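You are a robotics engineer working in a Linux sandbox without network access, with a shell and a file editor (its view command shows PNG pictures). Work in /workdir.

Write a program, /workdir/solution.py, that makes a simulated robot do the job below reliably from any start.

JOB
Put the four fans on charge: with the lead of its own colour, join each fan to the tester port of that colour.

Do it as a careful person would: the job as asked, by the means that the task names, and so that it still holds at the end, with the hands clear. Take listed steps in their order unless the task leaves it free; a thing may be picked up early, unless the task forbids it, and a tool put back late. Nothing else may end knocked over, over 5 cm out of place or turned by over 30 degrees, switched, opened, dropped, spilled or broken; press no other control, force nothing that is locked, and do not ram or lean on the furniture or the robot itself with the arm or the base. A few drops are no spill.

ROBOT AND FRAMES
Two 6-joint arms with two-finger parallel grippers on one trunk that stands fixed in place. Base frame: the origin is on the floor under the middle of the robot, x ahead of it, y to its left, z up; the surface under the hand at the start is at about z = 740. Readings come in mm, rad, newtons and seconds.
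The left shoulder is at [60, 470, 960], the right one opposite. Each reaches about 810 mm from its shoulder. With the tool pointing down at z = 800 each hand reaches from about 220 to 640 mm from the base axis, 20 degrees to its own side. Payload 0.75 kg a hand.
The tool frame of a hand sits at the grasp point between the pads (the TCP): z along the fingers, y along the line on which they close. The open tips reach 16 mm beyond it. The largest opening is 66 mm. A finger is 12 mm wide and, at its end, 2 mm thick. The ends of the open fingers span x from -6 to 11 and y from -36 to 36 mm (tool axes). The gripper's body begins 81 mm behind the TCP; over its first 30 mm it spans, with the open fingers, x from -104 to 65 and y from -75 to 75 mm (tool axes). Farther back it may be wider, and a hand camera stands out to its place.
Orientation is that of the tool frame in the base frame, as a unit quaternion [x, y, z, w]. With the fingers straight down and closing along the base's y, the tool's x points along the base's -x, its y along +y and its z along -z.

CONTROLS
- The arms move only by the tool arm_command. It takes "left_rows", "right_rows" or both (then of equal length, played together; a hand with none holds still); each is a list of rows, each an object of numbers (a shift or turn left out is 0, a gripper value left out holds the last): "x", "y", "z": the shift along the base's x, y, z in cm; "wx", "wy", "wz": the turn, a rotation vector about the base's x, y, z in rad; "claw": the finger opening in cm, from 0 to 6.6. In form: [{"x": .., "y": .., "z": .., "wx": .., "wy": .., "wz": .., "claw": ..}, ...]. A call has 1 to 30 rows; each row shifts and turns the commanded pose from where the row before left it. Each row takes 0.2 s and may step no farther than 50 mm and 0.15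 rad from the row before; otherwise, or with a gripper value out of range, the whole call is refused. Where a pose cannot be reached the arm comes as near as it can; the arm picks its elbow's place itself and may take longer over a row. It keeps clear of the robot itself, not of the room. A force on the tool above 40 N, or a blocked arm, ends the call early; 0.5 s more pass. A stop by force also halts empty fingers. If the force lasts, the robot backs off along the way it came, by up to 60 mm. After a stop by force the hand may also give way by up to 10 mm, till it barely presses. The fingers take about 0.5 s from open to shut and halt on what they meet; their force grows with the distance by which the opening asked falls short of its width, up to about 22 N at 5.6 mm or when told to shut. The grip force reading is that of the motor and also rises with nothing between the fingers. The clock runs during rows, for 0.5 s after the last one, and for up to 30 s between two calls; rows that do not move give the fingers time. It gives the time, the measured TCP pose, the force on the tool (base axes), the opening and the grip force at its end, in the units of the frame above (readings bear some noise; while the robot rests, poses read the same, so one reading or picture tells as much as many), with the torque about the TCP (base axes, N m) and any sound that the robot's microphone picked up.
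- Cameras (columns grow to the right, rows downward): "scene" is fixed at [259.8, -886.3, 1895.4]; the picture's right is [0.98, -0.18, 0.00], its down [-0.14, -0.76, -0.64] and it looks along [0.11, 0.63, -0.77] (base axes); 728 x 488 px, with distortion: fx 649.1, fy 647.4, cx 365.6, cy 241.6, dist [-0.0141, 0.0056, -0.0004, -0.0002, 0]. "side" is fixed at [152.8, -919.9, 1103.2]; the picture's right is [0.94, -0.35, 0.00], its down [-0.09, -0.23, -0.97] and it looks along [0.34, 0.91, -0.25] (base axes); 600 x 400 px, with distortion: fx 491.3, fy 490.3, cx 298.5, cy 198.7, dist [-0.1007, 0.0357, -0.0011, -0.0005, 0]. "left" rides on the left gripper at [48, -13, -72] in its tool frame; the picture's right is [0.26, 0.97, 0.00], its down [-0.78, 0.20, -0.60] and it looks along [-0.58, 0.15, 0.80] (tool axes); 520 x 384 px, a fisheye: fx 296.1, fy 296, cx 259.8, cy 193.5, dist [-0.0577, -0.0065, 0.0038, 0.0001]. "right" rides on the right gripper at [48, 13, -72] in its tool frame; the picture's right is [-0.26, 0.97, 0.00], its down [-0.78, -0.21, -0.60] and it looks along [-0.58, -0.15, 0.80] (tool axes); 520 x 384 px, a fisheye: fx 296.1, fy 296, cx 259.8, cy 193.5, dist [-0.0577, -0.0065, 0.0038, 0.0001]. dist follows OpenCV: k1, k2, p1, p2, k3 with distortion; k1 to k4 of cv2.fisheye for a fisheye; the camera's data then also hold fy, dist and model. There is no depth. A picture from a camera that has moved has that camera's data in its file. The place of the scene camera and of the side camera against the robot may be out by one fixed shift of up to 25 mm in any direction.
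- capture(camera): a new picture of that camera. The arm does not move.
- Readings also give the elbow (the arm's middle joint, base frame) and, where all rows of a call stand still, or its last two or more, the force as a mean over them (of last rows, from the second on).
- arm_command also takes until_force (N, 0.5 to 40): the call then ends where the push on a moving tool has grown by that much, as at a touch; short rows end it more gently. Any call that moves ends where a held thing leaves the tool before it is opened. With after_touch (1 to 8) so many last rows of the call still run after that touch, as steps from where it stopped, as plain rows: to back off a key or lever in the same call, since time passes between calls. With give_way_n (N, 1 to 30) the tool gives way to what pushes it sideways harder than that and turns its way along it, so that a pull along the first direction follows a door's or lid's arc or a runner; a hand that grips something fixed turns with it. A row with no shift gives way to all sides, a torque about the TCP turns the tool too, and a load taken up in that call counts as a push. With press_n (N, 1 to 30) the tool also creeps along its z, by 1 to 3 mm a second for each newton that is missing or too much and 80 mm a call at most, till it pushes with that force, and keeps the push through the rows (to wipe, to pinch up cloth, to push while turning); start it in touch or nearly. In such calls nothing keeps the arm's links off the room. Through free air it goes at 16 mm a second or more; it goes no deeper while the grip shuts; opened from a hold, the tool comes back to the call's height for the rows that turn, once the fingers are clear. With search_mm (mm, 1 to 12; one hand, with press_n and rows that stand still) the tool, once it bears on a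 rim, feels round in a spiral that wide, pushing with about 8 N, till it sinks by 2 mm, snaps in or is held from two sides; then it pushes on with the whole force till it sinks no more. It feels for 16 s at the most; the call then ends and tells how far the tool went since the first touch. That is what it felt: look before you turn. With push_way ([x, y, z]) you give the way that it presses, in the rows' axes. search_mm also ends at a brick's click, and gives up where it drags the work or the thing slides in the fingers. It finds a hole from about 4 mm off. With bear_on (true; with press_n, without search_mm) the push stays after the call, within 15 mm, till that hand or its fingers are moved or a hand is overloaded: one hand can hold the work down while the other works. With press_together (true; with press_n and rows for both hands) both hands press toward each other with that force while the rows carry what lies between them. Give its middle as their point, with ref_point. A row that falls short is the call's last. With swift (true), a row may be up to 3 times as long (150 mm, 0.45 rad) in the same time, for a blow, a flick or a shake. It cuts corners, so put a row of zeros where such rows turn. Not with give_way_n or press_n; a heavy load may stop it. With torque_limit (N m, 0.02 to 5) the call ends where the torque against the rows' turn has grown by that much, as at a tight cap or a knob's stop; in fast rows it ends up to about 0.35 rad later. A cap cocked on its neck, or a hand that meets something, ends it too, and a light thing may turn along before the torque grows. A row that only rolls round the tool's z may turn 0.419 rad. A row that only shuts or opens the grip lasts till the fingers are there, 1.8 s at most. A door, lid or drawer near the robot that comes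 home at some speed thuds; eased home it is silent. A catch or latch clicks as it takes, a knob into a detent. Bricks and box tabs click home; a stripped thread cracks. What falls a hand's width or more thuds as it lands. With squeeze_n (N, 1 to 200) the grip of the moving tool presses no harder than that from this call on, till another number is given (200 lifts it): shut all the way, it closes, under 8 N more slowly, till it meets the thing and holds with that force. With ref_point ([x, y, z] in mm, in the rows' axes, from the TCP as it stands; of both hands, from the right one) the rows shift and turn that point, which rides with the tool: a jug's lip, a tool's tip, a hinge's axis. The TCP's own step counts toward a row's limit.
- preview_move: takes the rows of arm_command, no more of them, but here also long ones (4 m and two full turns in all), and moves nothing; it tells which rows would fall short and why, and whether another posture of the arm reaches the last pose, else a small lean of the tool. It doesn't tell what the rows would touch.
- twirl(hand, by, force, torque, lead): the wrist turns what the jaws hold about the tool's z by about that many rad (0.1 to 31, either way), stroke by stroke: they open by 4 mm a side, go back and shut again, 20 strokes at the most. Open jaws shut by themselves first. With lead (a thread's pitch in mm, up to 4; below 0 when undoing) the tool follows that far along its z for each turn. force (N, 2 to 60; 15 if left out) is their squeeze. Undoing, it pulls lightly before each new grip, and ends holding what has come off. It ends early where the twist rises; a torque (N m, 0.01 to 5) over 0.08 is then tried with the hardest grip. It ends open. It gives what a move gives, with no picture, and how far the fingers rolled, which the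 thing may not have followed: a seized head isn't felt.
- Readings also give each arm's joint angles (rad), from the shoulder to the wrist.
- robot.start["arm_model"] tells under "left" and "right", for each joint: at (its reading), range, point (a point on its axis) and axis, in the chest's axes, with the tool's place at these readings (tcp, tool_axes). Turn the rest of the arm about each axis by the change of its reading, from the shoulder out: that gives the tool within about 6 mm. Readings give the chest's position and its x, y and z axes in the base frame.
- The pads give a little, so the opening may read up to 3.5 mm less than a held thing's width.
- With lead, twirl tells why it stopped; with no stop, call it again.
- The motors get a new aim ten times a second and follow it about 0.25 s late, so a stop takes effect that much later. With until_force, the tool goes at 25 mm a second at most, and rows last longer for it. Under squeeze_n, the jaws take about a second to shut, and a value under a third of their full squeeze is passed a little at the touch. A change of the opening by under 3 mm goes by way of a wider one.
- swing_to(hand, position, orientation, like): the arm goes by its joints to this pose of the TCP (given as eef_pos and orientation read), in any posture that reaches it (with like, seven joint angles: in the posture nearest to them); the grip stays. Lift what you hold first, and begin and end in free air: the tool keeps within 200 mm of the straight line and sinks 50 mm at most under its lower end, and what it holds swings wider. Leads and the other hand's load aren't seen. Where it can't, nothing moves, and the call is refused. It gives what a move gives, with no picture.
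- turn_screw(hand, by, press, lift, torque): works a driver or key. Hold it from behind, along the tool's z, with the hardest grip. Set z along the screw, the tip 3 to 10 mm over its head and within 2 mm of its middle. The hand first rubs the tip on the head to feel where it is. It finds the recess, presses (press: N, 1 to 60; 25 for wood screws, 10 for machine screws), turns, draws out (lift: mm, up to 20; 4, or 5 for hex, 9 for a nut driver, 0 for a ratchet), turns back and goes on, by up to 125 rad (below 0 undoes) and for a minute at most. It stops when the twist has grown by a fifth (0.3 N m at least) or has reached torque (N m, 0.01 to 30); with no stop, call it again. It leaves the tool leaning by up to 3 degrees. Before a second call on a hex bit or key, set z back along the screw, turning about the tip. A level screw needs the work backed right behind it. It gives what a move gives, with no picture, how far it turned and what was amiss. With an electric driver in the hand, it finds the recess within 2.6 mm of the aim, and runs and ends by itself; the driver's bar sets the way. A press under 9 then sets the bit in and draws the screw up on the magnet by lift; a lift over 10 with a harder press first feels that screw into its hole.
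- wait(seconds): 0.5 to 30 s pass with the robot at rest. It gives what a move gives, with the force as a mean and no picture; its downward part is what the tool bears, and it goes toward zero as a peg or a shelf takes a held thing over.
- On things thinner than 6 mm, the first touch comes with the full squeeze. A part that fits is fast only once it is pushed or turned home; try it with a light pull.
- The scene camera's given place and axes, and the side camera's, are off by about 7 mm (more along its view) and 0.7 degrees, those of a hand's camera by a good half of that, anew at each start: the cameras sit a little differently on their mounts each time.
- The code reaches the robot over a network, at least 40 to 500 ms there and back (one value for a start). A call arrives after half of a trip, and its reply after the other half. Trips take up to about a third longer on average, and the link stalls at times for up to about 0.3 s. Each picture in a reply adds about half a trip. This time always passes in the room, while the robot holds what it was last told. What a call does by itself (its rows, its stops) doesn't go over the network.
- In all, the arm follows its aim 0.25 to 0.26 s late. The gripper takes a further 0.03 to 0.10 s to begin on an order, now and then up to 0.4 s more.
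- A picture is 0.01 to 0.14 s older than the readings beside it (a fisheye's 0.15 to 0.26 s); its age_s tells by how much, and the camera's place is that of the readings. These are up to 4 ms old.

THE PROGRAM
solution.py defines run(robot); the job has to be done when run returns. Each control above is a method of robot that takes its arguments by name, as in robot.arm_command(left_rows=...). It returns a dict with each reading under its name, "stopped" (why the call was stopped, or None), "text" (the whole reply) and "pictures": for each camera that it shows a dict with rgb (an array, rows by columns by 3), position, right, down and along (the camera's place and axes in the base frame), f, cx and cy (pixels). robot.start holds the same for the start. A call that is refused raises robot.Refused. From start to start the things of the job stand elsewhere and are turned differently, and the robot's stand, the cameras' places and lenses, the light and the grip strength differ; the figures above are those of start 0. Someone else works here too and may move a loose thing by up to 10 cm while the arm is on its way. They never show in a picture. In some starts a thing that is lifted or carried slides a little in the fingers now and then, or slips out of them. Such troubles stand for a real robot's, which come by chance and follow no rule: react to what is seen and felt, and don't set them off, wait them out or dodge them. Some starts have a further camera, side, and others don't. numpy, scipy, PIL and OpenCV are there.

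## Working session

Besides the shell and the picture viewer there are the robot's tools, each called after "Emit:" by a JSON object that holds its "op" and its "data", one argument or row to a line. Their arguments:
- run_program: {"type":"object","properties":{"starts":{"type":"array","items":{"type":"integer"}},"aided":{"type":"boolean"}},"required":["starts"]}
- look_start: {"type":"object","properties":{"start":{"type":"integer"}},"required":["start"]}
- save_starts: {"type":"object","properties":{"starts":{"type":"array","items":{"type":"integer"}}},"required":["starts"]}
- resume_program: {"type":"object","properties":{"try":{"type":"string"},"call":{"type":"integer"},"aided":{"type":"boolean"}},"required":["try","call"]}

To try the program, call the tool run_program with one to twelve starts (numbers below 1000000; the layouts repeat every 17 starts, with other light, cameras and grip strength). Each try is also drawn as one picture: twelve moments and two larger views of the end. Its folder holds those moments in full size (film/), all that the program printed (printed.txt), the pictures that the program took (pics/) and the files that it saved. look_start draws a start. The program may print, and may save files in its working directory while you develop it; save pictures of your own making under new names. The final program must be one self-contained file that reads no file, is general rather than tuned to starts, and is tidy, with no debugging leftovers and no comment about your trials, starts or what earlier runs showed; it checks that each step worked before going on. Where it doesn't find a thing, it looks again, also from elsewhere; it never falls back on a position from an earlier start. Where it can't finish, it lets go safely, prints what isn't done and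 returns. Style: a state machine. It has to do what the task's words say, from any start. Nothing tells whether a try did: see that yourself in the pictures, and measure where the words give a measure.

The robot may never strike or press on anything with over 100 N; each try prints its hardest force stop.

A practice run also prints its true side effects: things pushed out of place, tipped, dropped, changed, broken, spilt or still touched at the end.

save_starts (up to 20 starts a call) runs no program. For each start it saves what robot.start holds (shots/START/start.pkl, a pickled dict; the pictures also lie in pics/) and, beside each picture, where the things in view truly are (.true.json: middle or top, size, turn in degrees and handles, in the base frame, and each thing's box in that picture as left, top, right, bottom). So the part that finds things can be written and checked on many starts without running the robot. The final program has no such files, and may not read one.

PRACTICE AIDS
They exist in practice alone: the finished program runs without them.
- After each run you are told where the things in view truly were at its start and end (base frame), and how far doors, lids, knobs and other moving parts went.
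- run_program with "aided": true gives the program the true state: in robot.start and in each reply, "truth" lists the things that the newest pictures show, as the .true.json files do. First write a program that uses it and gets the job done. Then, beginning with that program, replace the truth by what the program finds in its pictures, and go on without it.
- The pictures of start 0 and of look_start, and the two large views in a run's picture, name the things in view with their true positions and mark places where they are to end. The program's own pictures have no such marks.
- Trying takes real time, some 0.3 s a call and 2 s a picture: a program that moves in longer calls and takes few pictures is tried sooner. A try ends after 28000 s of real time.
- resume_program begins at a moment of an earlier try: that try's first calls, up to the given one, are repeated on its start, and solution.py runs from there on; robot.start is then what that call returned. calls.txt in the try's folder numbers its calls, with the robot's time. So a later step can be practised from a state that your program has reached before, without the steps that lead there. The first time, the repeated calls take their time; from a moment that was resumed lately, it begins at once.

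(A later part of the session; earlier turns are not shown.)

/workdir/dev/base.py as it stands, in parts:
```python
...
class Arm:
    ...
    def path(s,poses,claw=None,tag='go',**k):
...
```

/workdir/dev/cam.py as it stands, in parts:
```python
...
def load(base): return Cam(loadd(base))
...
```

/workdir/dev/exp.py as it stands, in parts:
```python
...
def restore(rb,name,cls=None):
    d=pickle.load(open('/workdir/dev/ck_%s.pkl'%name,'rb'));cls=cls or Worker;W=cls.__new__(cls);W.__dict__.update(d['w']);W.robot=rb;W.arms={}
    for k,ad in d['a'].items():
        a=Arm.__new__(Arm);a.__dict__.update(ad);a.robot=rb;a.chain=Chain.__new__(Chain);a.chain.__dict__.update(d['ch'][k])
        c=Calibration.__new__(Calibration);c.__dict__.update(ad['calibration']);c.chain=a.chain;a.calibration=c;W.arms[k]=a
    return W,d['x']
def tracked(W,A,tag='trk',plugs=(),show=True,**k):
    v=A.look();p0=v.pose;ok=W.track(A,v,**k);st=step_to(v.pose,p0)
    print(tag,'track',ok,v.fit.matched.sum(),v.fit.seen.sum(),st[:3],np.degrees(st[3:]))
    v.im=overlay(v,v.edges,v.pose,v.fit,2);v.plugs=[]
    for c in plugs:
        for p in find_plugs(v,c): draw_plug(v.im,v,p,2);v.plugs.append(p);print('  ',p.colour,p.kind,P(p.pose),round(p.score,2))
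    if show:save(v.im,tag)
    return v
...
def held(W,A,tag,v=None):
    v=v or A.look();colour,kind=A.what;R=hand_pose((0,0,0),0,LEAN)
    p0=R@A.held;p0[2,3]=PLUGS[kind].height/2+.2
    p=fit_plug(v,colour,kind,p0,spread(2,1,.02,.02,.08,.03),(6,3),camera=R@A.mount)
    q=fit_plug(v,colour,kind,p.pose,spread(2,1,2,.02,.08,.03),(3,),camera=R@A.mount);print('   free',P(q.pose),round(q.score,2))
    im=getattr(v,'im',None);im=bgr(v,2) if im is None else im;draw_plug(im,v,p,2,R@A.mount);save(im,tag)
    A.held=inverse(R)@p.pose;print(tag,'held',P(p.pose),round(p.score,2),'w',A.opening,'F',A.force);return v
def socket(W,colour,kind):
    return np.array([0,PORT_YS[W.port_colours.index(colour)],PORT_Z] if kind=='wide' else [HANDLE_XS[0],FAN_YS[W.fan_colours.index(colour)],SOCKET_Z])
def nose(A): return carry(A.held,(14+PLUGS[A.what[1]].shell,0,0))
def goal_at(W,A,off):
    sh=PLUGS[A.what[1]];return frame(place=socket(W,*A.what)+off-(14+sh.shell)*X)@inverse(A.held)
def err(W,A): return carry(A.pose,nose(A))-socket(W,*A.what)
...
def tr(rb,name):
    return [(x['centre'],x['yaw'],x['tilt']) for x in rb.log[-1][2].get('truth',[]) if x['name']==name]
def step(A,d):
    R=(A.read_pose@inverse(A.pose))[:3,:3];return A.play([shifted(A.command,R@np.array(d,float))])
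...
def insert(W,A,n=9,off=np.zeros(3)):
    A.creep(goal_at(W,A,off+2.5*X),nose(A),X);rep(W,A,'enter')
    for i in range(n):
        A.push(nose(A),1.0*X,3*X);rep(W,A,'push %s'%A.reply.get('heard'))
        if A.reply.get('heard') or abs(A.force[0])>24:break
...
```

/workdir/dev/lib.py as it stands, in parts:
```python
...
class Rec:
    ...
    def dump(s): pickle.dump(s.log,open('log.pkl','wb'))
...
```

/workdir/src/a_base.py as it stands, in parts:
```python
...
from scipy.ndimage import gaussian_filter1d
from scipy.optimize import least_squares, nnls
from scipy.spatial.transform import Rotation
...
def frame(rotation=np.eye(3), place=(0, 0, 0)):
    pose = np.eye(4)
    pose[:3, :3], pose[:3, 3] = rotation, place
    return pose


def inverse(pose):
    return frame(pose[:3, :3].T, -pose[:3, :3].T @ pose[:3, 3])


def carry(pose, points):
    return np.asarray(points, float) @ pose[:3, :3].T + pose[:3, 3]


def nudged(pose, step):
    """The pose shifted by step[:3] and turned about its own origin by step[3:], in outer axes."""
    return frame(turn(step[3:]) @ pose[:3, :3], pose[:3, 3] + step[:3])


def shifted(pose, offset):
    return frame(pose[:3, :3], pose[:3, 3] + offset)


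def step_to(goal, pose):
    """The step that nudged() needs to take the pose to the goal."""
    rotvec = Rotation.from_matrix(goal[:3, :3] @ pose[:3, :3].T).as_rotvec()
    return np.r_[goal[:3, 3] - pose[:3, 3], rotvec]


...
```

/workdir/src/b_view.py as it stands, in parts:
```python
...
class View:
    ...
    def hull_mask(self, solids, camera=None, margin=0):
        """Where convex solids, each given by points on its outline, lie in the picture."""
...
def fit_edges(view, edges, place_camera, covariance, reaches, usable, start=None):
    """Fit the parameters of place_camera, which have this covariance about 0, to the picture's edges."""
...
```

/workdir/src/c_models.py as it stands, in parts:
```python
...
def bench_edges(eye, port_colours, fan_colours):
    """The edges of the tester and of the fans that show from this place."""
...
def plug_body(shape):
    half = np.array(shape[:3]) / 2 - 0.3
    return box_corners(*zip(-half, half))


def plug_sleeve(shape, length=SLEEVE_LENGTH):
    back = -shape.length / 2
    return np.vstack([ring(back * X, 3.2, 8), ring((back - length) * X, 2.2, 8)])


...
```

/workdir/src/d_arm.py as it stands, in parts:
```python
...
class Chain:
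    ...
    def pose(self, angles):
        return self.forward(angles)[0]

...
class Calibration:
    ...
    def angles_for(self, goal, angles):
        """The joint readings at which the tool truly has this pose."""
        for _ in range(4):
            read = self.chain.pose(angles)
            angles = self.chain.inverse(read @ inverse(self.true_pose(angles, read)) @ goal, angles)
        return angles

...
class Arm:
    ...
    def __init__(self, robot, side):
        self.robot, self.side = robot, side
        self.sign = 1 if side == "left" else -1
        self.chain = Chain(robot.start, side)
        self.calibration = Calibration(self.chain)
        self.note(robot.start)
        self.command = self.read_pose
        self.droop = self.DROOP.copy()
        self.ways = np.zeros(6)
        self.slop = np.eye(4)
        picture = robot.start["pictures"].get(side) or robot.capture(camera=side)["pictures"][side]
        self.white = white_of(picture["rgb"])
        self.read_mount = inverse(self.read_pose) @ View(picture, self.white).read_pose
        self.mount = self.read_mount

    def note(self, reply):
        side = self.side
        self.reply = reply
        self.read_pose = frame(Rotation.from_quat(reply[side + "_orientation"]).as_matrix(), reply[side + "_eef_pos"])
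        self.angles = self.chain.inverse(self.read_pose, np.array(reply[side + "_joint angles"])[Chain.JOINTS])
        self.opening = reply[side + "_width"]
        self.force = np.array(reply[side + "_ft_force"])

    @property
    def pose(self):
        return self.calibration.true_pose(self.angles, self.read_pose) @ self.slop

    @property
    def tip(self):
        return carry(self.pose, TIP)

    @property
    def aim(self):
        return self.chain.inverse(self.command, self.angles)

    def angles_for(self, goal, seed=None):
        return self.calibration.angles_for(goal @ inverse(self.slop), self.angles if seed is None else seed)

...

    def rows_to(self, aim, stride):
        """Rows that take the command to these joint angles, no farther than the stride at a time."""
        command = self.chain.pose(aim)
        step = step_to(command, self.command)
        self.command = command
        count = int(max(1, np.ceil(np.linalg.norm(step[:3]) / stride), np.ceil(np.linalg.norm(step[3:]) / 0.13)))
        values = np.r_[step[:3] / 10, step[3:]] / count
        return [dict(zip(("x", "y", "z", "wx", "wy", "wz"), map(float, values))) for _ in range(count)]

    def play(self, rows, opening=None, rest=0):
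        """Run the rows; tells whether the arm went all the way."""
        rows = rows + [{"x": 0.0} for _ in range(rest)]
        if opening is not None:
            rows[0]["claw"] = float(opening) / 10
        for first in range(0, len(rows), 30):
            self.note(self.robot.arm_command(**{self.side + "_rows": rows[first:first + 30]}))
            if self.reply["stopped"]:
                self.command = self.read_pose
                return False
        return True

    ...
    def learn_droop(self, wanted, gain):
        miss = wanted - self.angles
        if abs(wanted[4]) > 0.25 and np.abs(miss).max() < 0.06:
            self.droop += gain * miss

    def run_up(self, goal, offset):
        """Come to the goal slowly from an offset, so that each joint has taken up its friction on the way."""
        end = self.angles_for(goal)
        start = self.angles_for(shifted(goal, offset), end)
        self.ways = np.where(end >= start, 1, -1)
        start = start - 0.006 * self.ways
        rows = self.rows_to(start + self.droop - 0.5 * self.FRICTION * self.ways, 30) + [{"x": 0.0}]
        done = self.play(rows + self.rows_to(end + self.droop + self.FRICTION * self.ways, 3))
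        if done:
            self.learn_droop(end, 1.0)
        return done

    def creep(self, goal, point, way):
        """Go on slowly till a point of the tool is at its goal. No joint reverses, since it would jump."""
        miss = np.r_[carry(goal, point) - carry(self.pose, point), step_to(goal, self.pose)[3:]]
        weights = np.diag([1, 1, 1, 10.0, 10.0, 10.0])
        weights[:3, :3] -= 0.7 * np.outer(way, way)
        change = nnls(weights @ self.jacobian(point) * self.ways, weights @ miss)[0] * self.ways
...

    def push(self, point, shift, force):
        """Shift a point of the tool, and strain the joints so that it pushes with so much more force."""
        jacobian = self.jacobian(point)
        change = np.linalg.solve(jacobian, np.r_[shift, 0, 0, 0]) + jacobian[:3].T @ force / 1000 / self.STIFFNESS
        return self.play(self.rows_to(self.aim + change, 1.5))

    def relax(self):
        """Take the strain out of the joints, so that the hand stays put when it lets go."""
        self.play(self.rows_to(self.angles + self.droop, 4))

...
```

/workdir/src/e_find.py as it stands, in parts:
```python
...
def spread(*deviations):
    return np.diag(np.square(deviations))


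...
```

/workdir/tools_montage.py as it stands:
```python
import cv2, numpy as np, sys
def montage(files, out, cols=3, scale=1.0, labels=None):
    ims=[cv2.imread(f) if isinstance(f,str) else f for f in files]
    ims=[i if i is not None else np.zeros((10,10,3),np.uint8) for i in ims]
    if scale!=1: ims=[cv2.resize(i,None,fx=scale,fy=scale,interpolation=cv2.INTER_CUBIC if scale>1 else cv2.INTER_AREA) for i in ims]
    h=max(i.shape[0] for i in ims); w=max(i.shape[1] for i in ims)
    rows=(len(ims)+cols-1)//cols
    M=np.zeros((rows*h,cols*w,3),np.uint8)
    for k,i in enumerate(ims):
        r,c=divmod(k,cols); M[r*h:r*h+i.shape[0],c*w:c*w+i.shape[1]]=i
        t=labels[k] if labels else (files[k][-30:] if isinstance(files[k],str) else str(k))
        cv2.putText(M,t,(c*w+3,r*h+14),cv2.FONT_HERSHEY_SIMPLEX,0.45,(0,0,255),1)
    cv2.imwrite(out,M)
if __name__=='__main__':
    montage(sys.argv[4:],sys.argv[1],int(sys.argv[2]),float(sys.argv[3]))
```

Emit:
{"op": "resume_program", "data": {
  "try": "015_start0",
  "call": 92
}}

```text
start 0: the program ran to its end; ended at 323 s after 35 calls; force stops 0; side effects: ct lead blue usb c is still touched; picture: runs/017_start0/film.png
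truly, at the start (base frame, mm): purple lead middle [317.0, 387.0, 742.0]; purple wide plug middle [434.0, 418.0, 744.0], turned -86.0 degrees; purple narrow plug middle [436.0, 370.0, 744.0], turned -86.0 degrees; green lead middle [428.0, 239.0, 742.0]; green wide plug middle [514.0, 325.0, 744.0], turned -56.0 degrees; green narrow plug middle [540.0, 285.0, 744.0], turned -56.0 degrees; yellow lead middle [291.0, -243.0, 742.0]; yellow wide plug middle [370.0, -151.0, 744.0], turned -52.0 degrees; yellow narrow plug middle [399.0, -190.0, 744.0], turned -52.0 degrees; blue lead middle [513.0, -358.0, 742.0]; blue wide plug middle [629.0, -392.0, 744.0], turned -118.0 degrees; blue narrow plug middle [606.0, -434.0, 744.0], turned -118.0 degrees; hand fan middle [555.0, 159.0, 898.0], turned -90.0 degrees; hand fan middle [555.0, 53.0, 898.0], turned -90.0 degrees; hand fan middle [555.0, -159.0, 898.0], turned -90.0 degrees; hand fan middle [555.0, -53.0, 898.0], turned -90.0 degrees
truly, at the end (base frame, mm): purple lead middle [317.0, 387.0, 742.0]; purple wide plug middle [434.0, 418.0, 744.0], turned -86.0 degrees; purple narrow plug middle [436.0, 370.0, 744.0], turned -86.0 degrees; green lead middle [428.0, 239.0, 742.0]; green wide plug middle [514.0, 325.0, 744.0], turned -56.0 degrees; green narrow plug middle [540.0, 285.0, 744.0], turned -56.0 degrees; yellow lead middle [291.0, -243.0, 742.0]; yellow wide plug middle [370.0, -151.0, 744.0], turned -52.0 degrees; yellow narrow plug middle [399.0, -190.0, 744.0], turned -52.0 degrees; blue lead middle [339.0, -120.0, 783.0]; blue wide plug middle [447.0, -42.0, 771.0], turned -90.0 degrees; blue narrow plug middle [437.0, -156.0, 867.0], turned -85.0 degrees; hand fan middle [555.0, -159.0, 898.0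], turned -90.0 degrees; hand fan middle [555.0, -53.0, 898.0], turned -90.0 degrees; hand fan middle [555.0, 53.0, 898.0], turned -90.0 degrees; hand fan middle [555.0, 159.0, 898.0], turned -90.0 degrees
 [  2.2   2.7  -0.7  -6.0  -5.7  -3.8] [  3  11 -15 -10   9   9] [ -0.1  -0.2   0.0]
zero [  2.3   2.8  -0.5  -6.0  -5.7  -3.8] [  3  11 -15 -10   9   9] [ -1.4  -1.6   0.5]
tiny x [  3.5   2.8  -0.3  -6.0  -5.7  -3.8] [  1  14 -19  -8  10   8] [  0.2  -0.2  -0.3]
tiny x [  4.5   2.9  -0.2  -4.1  -5.7  -3.2] [ -1  14 -23  -7  10   4] [  0.2   0.1  -0.2]
tiny x [  5.7   2.9  -0.1  -4.1  -5.7  -3.2] [ -3  16 -27  -5  10   1] [ -0.3  -0.8   1.0]
tiny x [  6.9   2.9   0.0  -4.1  -5.7  -3.2] [ -5  19 -30  -4  11  -3] [  0.5   0.3  -1.0]
tiny x [  8.1   3.0   0.1  -4.1  -5.7  -3.2] [ -7  21 -34  -2  11  -6] [ -0.1   0.9   0.6]
tiny wz [  8.4   1.9   0.3  -3.9  -7.7   0.5] [ -7  18 -29  -6   5  -8] [ -0.4   0.1   0.1]
tiny wz [  7.5   1.6   0.6  -0.8  -7.7   0.9] [ -7  14 -25  -3   2  -9] [  0.0   1.3   0.6]
tiny wz [  8.3   1.7   2.0   0.5  -7.7   0.8] [ -9  12 -26   0   2 -13] [  1.5   1.2   0.5]
tiny wz [  8.0   1.8   2.1   0.1  -5.3   6.5] [-11  10 -24   4   0 -23] [  0.1   1.3   0.5]
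tiny wz [  7.7   0.5   2.5  -1.9  -9.3   3.4] [-10   9 -22  -1   2 -16] [  2.5   2.3   0.7]
dither 0.05 [  7.9   0.8   2.8  -1.5  -7.4   1.5] [-10   9 -24   0   6 -16] [  1.0   1.6  -1.0]
dither 0.05 [  8.4   1.0   2.9   1.0  -9.7   0.1] [-10   9 -26  -1   6 -12] [  2.0   0.6  -0.2]
dither 0.05 [  8.3   1.8   3.5   1.0  -9.7   0.1] [-10   9 -27   0   6 -14] [  2.3   2.6   0.7]
dither 0.05 [  8.4   1.9   3.5   1.0  -9.7   0.1] [ -8  11 -27  -1   6 -12] [ -0.7  -0.8   0.0]
dither 0.2 [  8.2   1.9   3.2   0.5  -9.7   2.0] [ -8  11 -27   0   6 -14] [  1.7   2.1   0.9]
dither 0.2 [  8.2   1.7   3.1  -0.0  -9.2   3.9] [-10  11 -27   0   6 -16] [  0.6   0.1   0.2]
dither 0.2 [  8.3   1.5   3.0  -1.5  -7.4   1.5] [-10  11 -27   0   6 -16] [  0.8   1.0  -0.7]
dither 0.2 [  8.2   1.4   2.7  -1.0  -7.4  -0.5] [-10  11 -26  -1   4 -12] [  0.2   0.6   0.1]
dither 0.5 [  8.2   0.2   1.7  -3.4  -7.4   0.9] [-12  11 -24   0   6 -17] [  1.4   2.3   0.8]
dither 0.5 [  8.1   0.8   2.3  -3.4  -7.4   0.9] [-10  11 -26   0   7 -17] [  2.4   1.8   1.0]
dither 0.5 [  7.2   1.7   2.1  -1.0  -7.4  -0.5] [ -8  11 -24  -1   4 -11] [ -0.5   1.4   0.1]
dither 0.5 [  8.5   0.2   1.8  -1.5  -7.4   1.5] [-12  11 -22  -1   2 -14] [ -0.1   1.4  -0.9]
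wait [  8.2   0.6   1.6  -1.5  -7.4   1.5] [-10  11 -24  -1   2 -14] [ -0.6   0.2  -0.8]
wait [  8.4   1.1   1.8  -1.5  -7.4   1.5] [-10  13 -26  -1   4 -14] [  0.4   0.2   0.1]
wait [  8.3   1.4   2.1  -1.5  -7.4   1.5] [-10  13 -26  -1   4 -14] [  0.9  -0.2  -0.2]
```

```bash
cd /workdir && head -11 runs/017_start0/printed.txt
```

```text
start [  5.1   2.7  -2.8  -9.4  -3.3  -6.7] [  0  23 -26 -10  12   6] [ -4.1  -4.2   0.0]
wait [  2.9   2.0  -3.4  -9.4  -1.3  -6.7] [  1  20 -19 -10  12   9] [ -1.7  -1.7   0.5]
wait [  2.5   2.2  -3.0  -9.9  -1.3  -4.8] [  3  16 -15 -10  10   9] [ -1.3  -1.8   0.8]
wait [  2.3   2.3  -2.5  -8.0  -1.3  -4.3] [  3  14 -15 -10   9   9] [ -0.9  -0.7   0.6]
wait [  2.2   2.6  -1.8  -6.6  -3.2  -1.8] [  3  14 -15 -10   9   9] [ -1.3  -0.6   0.9]
zero [  2.2   2.7  -1.5  -6.6  -3.2  -1.8] [  3  13 -15 -10   9   9] [ -0.3  -0.2   0.7]
zero [  1.9   2.5  -1.3  -8.0  -5.7  -4.3] [  3  13 -15 -10  10   9] [  0.3  -0.3   0.1]
zero [  1.9   2.6  -1.0  -6.0  -5.7  -3.8] [  3  11 -15 -10  10   9] [ -0.4  -0.1   0.2]
zero [  2.2   2.7  -0.7  -6.0  -5.7  -3.8] [  3  11 -15 -10   9   9] [ -0.1  -0.2   0.0]
zero [  2.3   2.8  -0.5  -6.0  -5.7  -3.8] [  3  11 -15 -10   9   9] [ -1.4  -1.6   0.5]
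tiny x [  3.5   2.8  -0.3  -6.0  -5.7  -3.8] [  1  14 -19  -8  10   8] [  0.2  -0.2  -0.3]
```

```bash
cd /workdir && ls runs/015_start0/dbg && python - <<'E'
import cv2,sys
sys.path.insert(0,'.')
from tools_montage import montage
d='runs/015_start0/dbg/'
import glob
f=sorted(glob.glob(d+'*'))
ims=[cv2.imread(x)[100:420,340:680] for x in f if any(k in x for k in('near','front','_in','lifted'))]
montage(ims,'v/m.png',2,2)
E
```

```text
001_hover.png
002_down.png
003_shut.png
004_lifted.png
005_far.png
006_near.png
007_front.png
008_in.png
009_trk.png
010_scene.png
011_side.png
```

View /workdir/v/m.png

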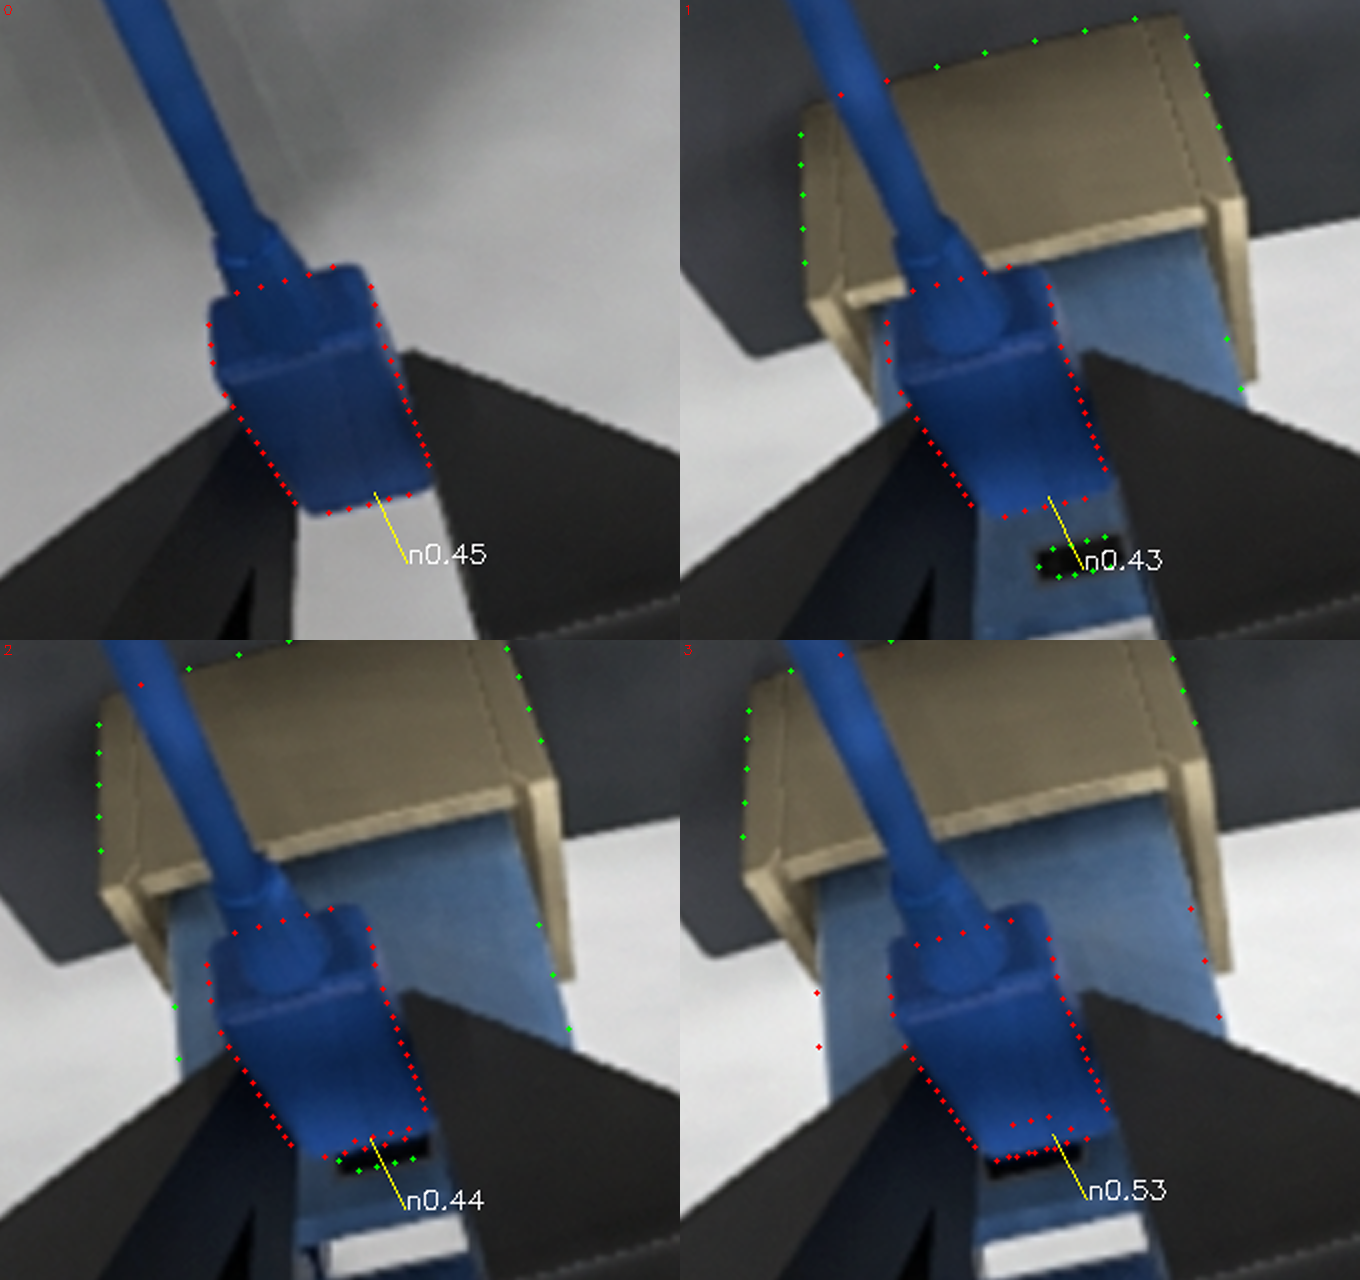

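```bash
cd /workdir && python - <<'E'
s=open('src/d_arm.py').read()
a=s.index('    def rows_to(');b=s.index('    def play(')
s=s[:a]+'''    def rows_by(self, step, stride):
        """Rows that nudge the command by a step, in whole tenths of a mm, no farther than the stride at a time."""
        count = int(max(1, np.ceil(np.linalg.norm(step[:3]) / stride), np.ceil(np.linalg.norm(step[3:]) / 0.13)))
        shifts = np.diff(np.round(np.linspace(np.zeros(3), step[:3], count + 1), 1), axis=0)
        self.command = nudged(self.command, np.r_[shifts.sum(0), step[3:]])
        return [dict(zip(("x", "y", "z", "wx", "wy", "wz"), map(float, np.r_[shift / 10, step[3:] / count])))
                for shift in shifts]

    def rows_to(self, aim, stride):
        return self.rows_by(step_to(self.chain.pose(aim), self.command), stride)

    def rows_along(self, shift, stride):
        return self.rows_by(np.r_[(self.read_pose @ inverse(self.pose))[:3, :3] @ shift, 0, 0, 0], stride)

'''+s[b:]
a=s.index('    def run_up(');b=s.index('    def push(')
s=s[:a]+'''    def run_up(self, goal, offset):
        """Come to the goal slowly from an offset, so that each joint has taken up its friction on the way."""
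        end = self.angles_for(goal)
        start = self.angles_for(shifted(goal, offset), end)
        lag = self.droop + self.FRICTION * np.clip((end - start) / 0.006, -1, 1)
        ramp = step_to(self.chain.pose(end), self.chain.pose(start)) * (1, 1, 1, 0, 0, 0)
        rows = self.rows_by(step_to(nudged(self.chain.pose(end + lag), -ramp), self.command), 30) + [{"x": 0.0}]
        done = self.play(rows + self.rows_by(ramp, 3))
        if done:
            self.learn_droop(end, 1.0)
        return done

    def creep(self, shift, stride=1.2):
        """Shift the tool slowly. A turn would make the wrist's joints jump."""
        return self.play(self.rows_along(shift, stride))

'''+s[b:]
s=s.replace("        self.ways = np.zeros(6)\n","")
open('src/d_arm.py','w').write(s)
s=open('src/a_base.py').read()
s=s.replace('import least_squares, nnls','import least_squares')
open('src/a_base.py','w').write(s)
E
cat > solution.py <<'E'
import sys;sys.path.insert(0,'/workdir/dev')
from exp import *
def run(robot):
  rb=Rec(robot);rng=np.random.default_rng(0)
  try:
    W,_=restore(rb,'e');A=W.arms['right'];A.note(robot.start);out=[]
    for stride in (.5,1.2,3.):
      for i in range(8):
        off=np.array([-40,0,0])+rng.uniform(-1,1,3)*(5,15,10)+(0,0,-15)
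        A.run_up(goal_at(W,A,off-24*X),-30*X);E=[err(W,A)-off+24*X];C=[A.command[:3,3]-A.read_pose[:3,3]];x=-24
        for x2,g in ((-12,1),(-5,.6),(-1,.3),(2,0)):
            A.creep((x2-x)*X-g*E[-1],stride);x=x2;E.append(err(W,A)-off-x*X);C.append(A.command[:3,3]-A.read_pose[:3,3])
        out.append((stride,E,C))
      E=np.array([o[1] for o in out if o[0]==stride]);print(stride,'mean',E.mean(0).ravel(),'\n   rms',np.sqrt((E**2).mean(0)).ravel())
    pickle.dump(out,open('out.pkl','wb'))
  finally: rb.dump()
E
```

```text
(no output)
```

Emit:
{"op": "resume_program", "data": {
  "try": "015_start0",
  "call": 92
}}

```text
start 0: the program ran to its end; ended at 384 s after 120 calls; force stops 0; side effects: ct lead blue usb c is still touched; picture: runs/018_start0/film.png
truly, at the start (base frame, mm): purple lead middle [317.0, 387.0, 742.0]; purple wide plug middle [434.0, 418.0, 744.0], turned -86.0 degrees; purple narrow plug middle [436.0, 370.0, 744.0], turned -86.0 degrees; green lead middle [428.0, 239.0, 742.0]; green wide plug middle [514.0, 325.0, 744.0], turned -56.0 degrees; green narrow plug middle [540.0, 285.0, 744.0], turned -56.0 degrees; yellow lead middle [291.0, -243.0, 742.0]; yellow wide plug middle [370.0, -151.0, 744.0], turned -52.0 degrees; yellow narrow plug middle [399.0, -190.0, 744.0], turned -52.0 degrees; blue lead middle [513.0, -358.0, 742.0]; blue wide plug middle [629.0, -392.0, 744.0], turned -118.0 degrees; blue narrow plug middle [606.0, -434.0, 744.0], turned -118.0 degrees; hand fan middle [555.0, 159.0, 898.0], turned -90.0 degrees; hand fan middle [555.0, 53.0, 898.0], turned -90.0 degrees; hand fan middle [555.0, -159.0, 898.0], turned -90.0 degrees; hand fan middle [555.0, -53.0, 898.0], turned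 -90.0 degrees
truly, at the end (base frame, mm): purple lead middle [317.0, 387.0, 742.0]; purple wide plug middle [434.0, 418.0, 744.0], turned -86.0 degrees; purple narrow plug middle [436.0, 370.0, 744.0], turned -86.0 degrees; green lead middle [428.0, 239.0, 742.0]; green wide plug middle [514.0, 325.0, 744.0], turned -56.0 degrees; green narrow plug middle [540.0, 285.0, 744.0], turned -56.0 degrees; yellow lead middle [291.0, -243.0, 742.0]; yellow wide plug middle [370.0, -151.0, 744.0], turned -52.0 degrees; yellow narrow plug middle [399.0, -190.0, 744.0], turned -52.0 degrees; blue lead middle [355.0, -125.0, 783.0]; blue wide plug middle [447.0, -42.0, 771.0], turned -90.0 degrees; blue narrow plug middle [465.0, -153.0, 865.0], turned -88.0 degrees; hand fan middle [555.0, -159.0, 898.0], turned -90.0 degrees; hand fan middle [555.0, -53.0, 898.0], turned -90.0 degrees; hand fan middle [555.0, 53.0, 898.0], turned -90.0 degrees; hand fan middle [555.0, 159.0, 898.0], turned -90.0 degrees
0.5 mean [-0.14  0.32 -0.03  0.4   0.74 -0.06  0.31  0.24 -0.29  0.25  0.22 -0.64  0.17 -0.18 -0.67] 
   rms [1.1  1.8  0.64 0.85 1.42 0.46 0.84 0.63 0.79 0.59 0.83 0.99 0.62 0.83 1.05]
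1.2 mean [-0.   -0.01 -0.04  0.65  0.01 -0.47  0.65  0.02 -0.47  0.44 -0.17 -0.72  0.57 -0.07 -0.66] 
   rms [0.76 1.22 1.07 1.05 0.88 0.88 0.85 1.16 0.75 0.61 0.65 0.94 0.84 0.61 1.02]
3.0 mean [-0.1  -0.2  -0.13  0.61  0.21  0.13  0.24  0.47 -0.37  0.08  0.54 -0.24  0.39  0.07 -0.2 ] 
   rms [1.18 1.07 0.63 1.08 1.2  0.55 0.56 0.82 0.5  0.58 0.79 0.59 0.59 0.63 0.53]
```

```bash
cd /workdir
python - <<'E'
import pickle,numpy as np
np.set_printoptions(precision=1,suppress=True,linewidth=200)
for s,E,C in pickle.load(open('runs/018_start0/out.pkl','rb')):
    C=np.array(C);print(s,'lagx',C[:,0],'lagy',C[:,1],'lagz',C[:,2])
E
```

```text
0.5 lagx [5.6 5.3 4.  4.4 4.6] lagy [1.9 1.6 2.3 1.7 1.3] lagz [-2.6 -2.8 -1.  -0.9 -1.3]
0.5 lagx [3.8 3.7 3.2 3.2 3.9] lagy [0.6 2.  0.8 0.6 2.7] lagz [-2.4 -1.5 -1.8 -1.1  0.4]
0.5 lagx [4.7 4.3 4.3 5.1 5.2] lagy [3.3 1.4 2.  1.3 2.1] lagz [-1.1 -1.6 -1.2 -0.7 -1.4]
0.5 lagx [3.8 5.3 4.2 4.3 4.8] lagy [2.6 0.9 1.4 2.2 1.2] lagz [-1.5 -1.7 -2.4 -1.3 -2. ]
0.5 lagx [4.7 3.6 4.9 4.5 4.4] lagy [4.5 1.9 1.6 0.6 1.6] lagz [-0.9 -1.2 -1.8 -2.1 -1.2]
0.5 lagx [4.5 3.7 4.8 4.9 3.5] lagy [2.7 1.8 1.2 1.8 1.1] lagz [-1.3 -1.9 -1.7 -0.7 -1.9]
0.5 lagx [4.5 4.3 3.8 3.4 3.7] lagy [2.4 1.3 1.6 1.  1.6] lagz [-1.2 -1.  -1.  -1.8 -1.1]
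0.5 lagx [4.2 4.1 4.8 4.6 5.3] lagy [1.7 1.4 1.  1.9 2.4] lagz [-1.7 -2.1 -1.8 -1.2 -1.6]
1.2 lagx [3.9 4.3 3.9 3.9 5. ] lagy [1.  1.3 1.8 2.  1.6] lagz [-1.7 -1.4 -1.7 -1.  -0.6]
1.2 lagx [5.3 4.  4.  3.9 3.7] lagy [3.3 2.1 0.6 2.2 1.7] lagz [-1.6 -1.5 -1.1 -1.3 -1.5]
1.2 lagx [6.1 4.4 4.5 4.1 3.9] lagy [2.1 2.9 0.7 1.2 1.2] lagz [-2.3 -1.  -1.7 -1.8 -1.5]
1.2 lagx [5.3 4.8 5.4 5.2 5.5] lagy [1.2 2.  2.2 1.9 1.5] lagz [-1.  -1.4 -1.6 -0.7 -2.4]
1.2 lagx [5.2 4.1 3.2 4.6 4. ] lagy [2.4 1.1 0.9 2.2 2.3] lagz [-3.1 -1.7 -2.  -2.  -0.6]
1.2 lagx [4.2 5.  4.9 4.7 4.1] lagy [2.4 1.2 2.7 1.8 1.3] lagz [-2.8 -2.8 -1.5 -1.1 -2.3]
1.2 lagx [4.6 4.2 3.4 4.  3.5] lagy [1.8 2.  2.2 0.9 1.3] lagz [-2.9 -2.8 -1.8 -1.1 -1.8]
1.2 lagx [4.3 4.4 3.8 3.5 3.5] lagy [1.3 1.2 1.9 1.5 1.7] lagz [-1.5 -2.2 -2.1 -2.1 -1.5]
3.0 lagx [4.7 4.8 4.2 3.8 4.4] lagy [1.4 1.8 1.6 0.4 1.5] lagz [-1.3 -1.7 -1.5 -1.5 -1.5]
3.0 lagx [4.9 4.4 4.6 4.9 4.5] lagy [2.6 3.3 1.2 1.6 2.3] lagz [-2.1 -2.7 -2.2 -2.3 -2.6]
3.0 lagx [3.2 4.1 3.6 3.6 3.7] lagy [2.7 1.5 2.  1.1 2. ] lagz [-1.6 -2.7 -1.9 -2.7 -2.3]
3.0 lagx [5.  4.5 4.4 4.6 4.1] lagy [2.9 1.  1.1 0.5 0.2] lagz [-2.  -2.  -1.4 -1.3 -2.5]
3.0 lagx [5.2 4.1 5.2 4.7 4.2] lagy [2.7 3.2 1.7 1.6 2.5] lagz [-1.7 -1.5 -1.7 -2.  -1.8]
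3.0 lagx [5.2 3.1 4.  5.1 4.7] lagy [0.8 1.5 1.  1.3 1.8] lagz [-2.  -1.8 -1.4 -1.8 -1.5]
3.0 lagx [3.8 4.4 4.8 5.  4.5] lagy [1.5 1.4 1.3 1.8 1.5] lagz [-2.  -1.7 -1.5 -0.6 -0.8]
3.0 lagx [5.1 4.7 4.1 4.3 3.9] lagy [3.3 1.2 1.1 0.7 0.6] lagz [-0.4 -1.4 -1.6 -1.7 -1.7]
```

```bash
cd /workdir && python - <<'E'
s=open('src/d_arm.py').read()
s=s.replace('''        if done:
            self.learn_droop(end, 1.0)
        return done

    def creep(self, shift, stride=1.2):
        """Shift the tool slowly. A turn would make the wrist's joints jump."""
        return self.play(self.rows_along(shift, stride))
''','''        if done:
            self.learn_droop(end, 1.0)
        self.usual_lag = self.lag
        return done

    def creep(self, point, place, stride=3.0):
        """Carry on from a run-up till a point of the tool is at a place. A turn would make the wrist jump."""
        done = self.play(self.rows_along(place - carry(self.pose, point) + self.usual_lag - self.lag, stride))
        self.usual_lag = 0.55 * self.usual_lag + 0.45 * self.lag
        return done
''')
s=s.replace('''    def angles_for(self, goal, seed=None):''','''    @property
    def lag(self):
        return self.command[:3, 3] - self.read_pose[:3, 3]

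    def angles_for(self, goal, seed=None):''')
s=s.replace("        self.slop = np.eye(4)\n        picture","        self.usual_lag = np.zeros(3)\n        self.slop = np.eye(4)\n        picture")
open('src/d_arm.py','w').write(s)
E
cat >> dev/exp.py <<'E'
def fan_shift(W,A,v,colour):
    e=bench_edges(v.pose[:3,3],W.port_colours,[c if c==colour else None for c in W.fan_colours])
    e.items=[i for i in e.items if i[5].split()[0] in('handle','socket','head')];e.done()
    s=socket(W,colour,'narrow');F=frame(place=s);sh=PLUGS['narrow']
    us=v.usable&(1-v.hull_mask([plug_body(sh),plug_sleeve(sh,40)],inverse(A.held)@A.mount,margin=3))
    fit=fit_edges(v,e,lambda st:F@inverse(nudged(F,st))@v.pose,spread(1.5,1.5,.5,.02,.03,.03),(6,4,2,2),us)
    print('   fan',fit.step[:3],np.degrees(fit.step[3:]),fit.matched.sum(),fit.seen.sum());return fit.step[:3]
E
cat > solution.py <<'E'
import sys;sys.path.insert(0,'/workdir/dev')
from exp import *
np.set_printoptions(precision=1)
def run(robot):
  rb=Rec(robot)
  try:
    W,_=restore(rb,'e');A=W.arms['right'];A.note(robot.start);S=socket(W,*A.what)
    for oy,oz in ((0,0),(-1,0),(1,0),(0,.8),(0,-.8),(-2,0),(2,0),(0,1.6),(0,-1.6),(0,0)):
        off=np.array([0,oy,oz]);print('=====',off)
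        A.run_up(goal_at(W,A,off-22*X),-30*X);A.creep(nose(A),S+off-12*X)
        v=tracked(W,A,show=False);held(W,A,'near',v);d=fan_shift(W,A,v,'blue')
        A.creep(nose(A),S+d+off-6*X);A.creep(nose(A),S+d+off-1.5*X);print('before',err(W,A)-d,A.force)
        A.creep(nose(A),S+d+off+3*X);print('enter',err(W,A)-d,A.force,A.reply.get('heard'));snap=False
        for i in range(5):
            A.push(nose(A),.8*X,3*X);print('push',err(W,A)-d,A.force,A.reply.get('heard'))
            if A.reply.get('heard'):snap=True;break
        v=tracked(W,A,show=False);held(W,A,'in',v);d2=fan_shift(W,A,v,'blue');print('RES',off,snap,err(W,A)-d2,tr(rb,'blue narrow plug'))
        A.relax()
        for i in range(10):
            A.push(nose(A),-1.5*X,-3*X);e=err(W,A);print(' pull',e,A.force) if snap else 0
            if e[0]<-7:break
  finally: rb.dump()
E
```

```text
(no output)
```

Emit:
{"op": "resume_program", "data": {
  "try": "015_start0",
  "call": 92,
  "aided": true
}}

```text
start 0: the program ran to its end; ended at 333 s after 172 calls; force stops 0; side effects: ct lead blue usb c is still touched; picture: runs/019_start0/film.png
truly, at the start (base frame, mm): purple lead middle [317.0, 387.0, 742.0]; purple wide plug middle [434.0, 418.0, 744.0], turned -86.0 degrees; purple narrow plug middle [436.0, 370.0, 744.0], turned -86.0 degrees; green lead middle [428.0, 239.0, 742.0]; green wide plug middle [514.0, 325.0, 744.0], turned -56.0 degrees; green narrow plug middle [540.0, 285.0, 744.0], turned -56.0 degrees; yellow lead middle [291.0, -243.0, 742.0]; yellow wide plug middle [370.0, -151.0, 744.0], turned -52.0 degrees; yellow narrow plug middle [399.0, -190.0, 744.0], turned -52.0 degrees; blue lead middle [513.0, -358.0, 742.0]; blue wide plug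 middle [629.0, -392.0, 744.0], turned -118.0 degrees; blue narrow plug middle [606.0, -434.0, 744.0], turned -118.0 degrees; hand fan middle [555.0, 159.0, 898.0], turned -90.0 degrees; hand fan middle [555.0, 53.0, 898.0], turned -90.0 degrees; hand fan middle [555.0, -159.0, 898.0], turned -90.0 degrees; hand fan middle [555.0, -53.0, 898.0], turned -90.0 degrees
truly, at the end (base frame, mm): purple lead middle [317.0, 387.0, 742.0]; purple wide plug middle [434.0, 418.0, 744.0], turned -86.0 degrees; purple narrow plug middle [436.0, 370.0, 744.0], turned -86.0 degrees; green lead middle [428.0, 239.0, 742.0]; green wide plug middle [514.0, 325.0, 744.0], turned -56.0 degrees; green narrow plug middle [540.0, 285.0, 744.0], turned -56.0 degrees; yellow lead middle [291.0, -243.0, 742.0]; yellow wide plug middle [370.0, -151.0, 744.0], turned -52.0 degrees; yellow narrow plug middle [399.0, -190.0, 744.0], turned -52.0 degrees; blue lead middle [371.0, -128.0, 783.0]; blue wide plug middle [447.0, -42.0, 771.0], turned -90.0 degrees; blue narrow plug middle [487.0, -143.0, 864.0], turned -91.0 degrees; hand fan middle [556.0, -158.0, 898.0], turned -90.0 degrees; hand fan middle [555.0, -53.0, 898.0], turned -90.0 degrees; hand fan middle [555.0, 53.0, 898.0], turned -90.0 degrees; hand fan middle [555.0, 159.0, 898.0], turned -90.0 degrees
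0.5] None
push [4.  0.8 0.5] [-16.   -4.3  -1.4] None
push [7.3 0.3 0.5] [-14.3  -2.9  -1. ] snap
trk track True 59 75 [-0.2 -0.4  0.1] [ 0.1 -0.   0. ]
   free [-0.6 -0.2  3.4] ypr[ 0.6 -3.2  0.9] 0.44
in held [-1.8 -0.1  4.3] ypr[ 0.6 -1.5  0.8] 0.44 w 12.1 F [-14.3  -2.9  -1. ]
   fan [ 0.7  0.1 -0. ] [0.6 0.2 0.3] 7 8
RES [0.  0.  1.6] True [ 6.4 -0.2  0.4] [([513.0, -158.0, 872.0], -91.0, 89)]
 pull [ 6.8 -0.1  0.3] [2.3 0.2 2.1]
 pull [ 5.1  1.3 -0. ] [4.5 0.3 0.4]
 pull [3.5 0.9 0.1] [9.9 1.7 4.4]
 pull [3.  0.8 0.2] [12.   0.9  5. ]
 pull [-12.7  12.   -3.9] [2.2 2.3 0.3]
===== [ 0.   0.  -1.6]
trk track True 68 70 [-0.1  0.2 -0.5] [-0.1  0.1 -0.1]
   free [-2.5 -0.1  4.4] ypr[ 0.4 -2.7  0.6] 0.55
near held [-2.3 -0.1  4.3] ypr[ 0.4 -2.8  0.7] 0.55 w 12.1 F [-4.4 -3.3  0.2]
   fan [-0.4 -0.   0.2] [0.7 0.4 0.2] 11 11
before [-1.3  1.4 -1.3] [-5.6 -4.7  0.9]
enter [ 0.5  1.9 -2.8] [-8.8 -4.9  0.8] None
push [ 0.8  2.5 -3.6] [-10.3  -1.2   0.3] None
push [ 1.   2.4 -3.8] [-12.7  -1.4  -0.2] None
push [ 1.1  2.9 -4.3] [-23.2  -6.7   1.1] None
push [ 1.4  3.4 -4.8] [-26.3  -5.8   2.6] None
push [ 2.3  3.3 -5.1] [-22.8  -2.2   0.8] None
trk track True 60 70 [ 0.2 -0.4  0.8] [-0.  -0.1  0.1]
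   free [-2.2 -0.   3.6] ypr[ 1.7 -5.3  1.1] 0.61
in held [-3.2  0.1  4.3] ypr[ 1.7 -4.5  1.1] 0.61 w 12.1 F [-22.8  -2.2   0.8]
   fan [ 2.5 -0.   0.7] [-0.4  0.5 -0.1] 10 12
RES [ 0.   0.  -1.6] False [-1.1  3.7 -4.1] [([508.0, -155.0, 867.0], -91.0, 92)]
===== [0 0 0]
trk track True 65 69 [ 0.2  0.5 -0.4] [ 0.1  0.  -0. ]
   free [-3.2 -0.1  4. ] ypr[ 0.4 -4.3  1.5] 0.67
near held [-3.6  0.1  4.3] ypr[ 1.1 -3.8  1.4] 0.67 w 12.1 F [-5.  -4.3 -0.7]
   fan [-0.8  0.3  0.3] [0.5 0.9 0.6] 10 11
before [-2. -0. -1.] [-5.5 -3.6  0.1]
enter [1.7 1.4 0. ] [-7.7 -4.8  1.6] None
push [2.2 1.6 0.1] [-11.3  -4.1   1.4] None
push [3.5 1.4 0.1] [-10.1  -1.5   1.1] None
push [ 4.5  1.  -0.1] [-16.2  -3.6   1.6] None
push [ 7.5  0.4 -0.1] [-15.8  -2.3   0.3] snap
trk track True 57 72 [ 0.1 -0.3  0.2] [ 0.1 -0.  -0.1]
   free [-2.2  0.   3.6] ypr[ 1.6 -4.7  1.2] 0.57
in held [-3.5  0.4  4.3] ypr[ 1.4 -4.1  1.1] 0.35 w 12.1 F [-15.8  -2.3   0.3]
   fan [-0.2  0.8  0. ] [0.2 0.1 0.6] 4 6
RES [0 0 0] True [ 7.1 -0.   0.6] [([513.0, -158.0, 872.0], -92.0, 90)]
 pull [6.5 0.5 0.2] [2.1 1.9 3.8]
 pull [ 5.2  0.5 -0.2] [6.2 1.9 4.7]
 pull [ 3.4  0.7 -0.2] [ 7.9 -0.5  4.7]
 pull [2.  0.7 0. ] [ 9.3 -1.5  2.8]
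 pull [1.1 0.9 0.1] [13.7 -2.   3.8]
 pull [-19.4  15.7  -7.2] [ 2.3  2.6 -0.2]
```

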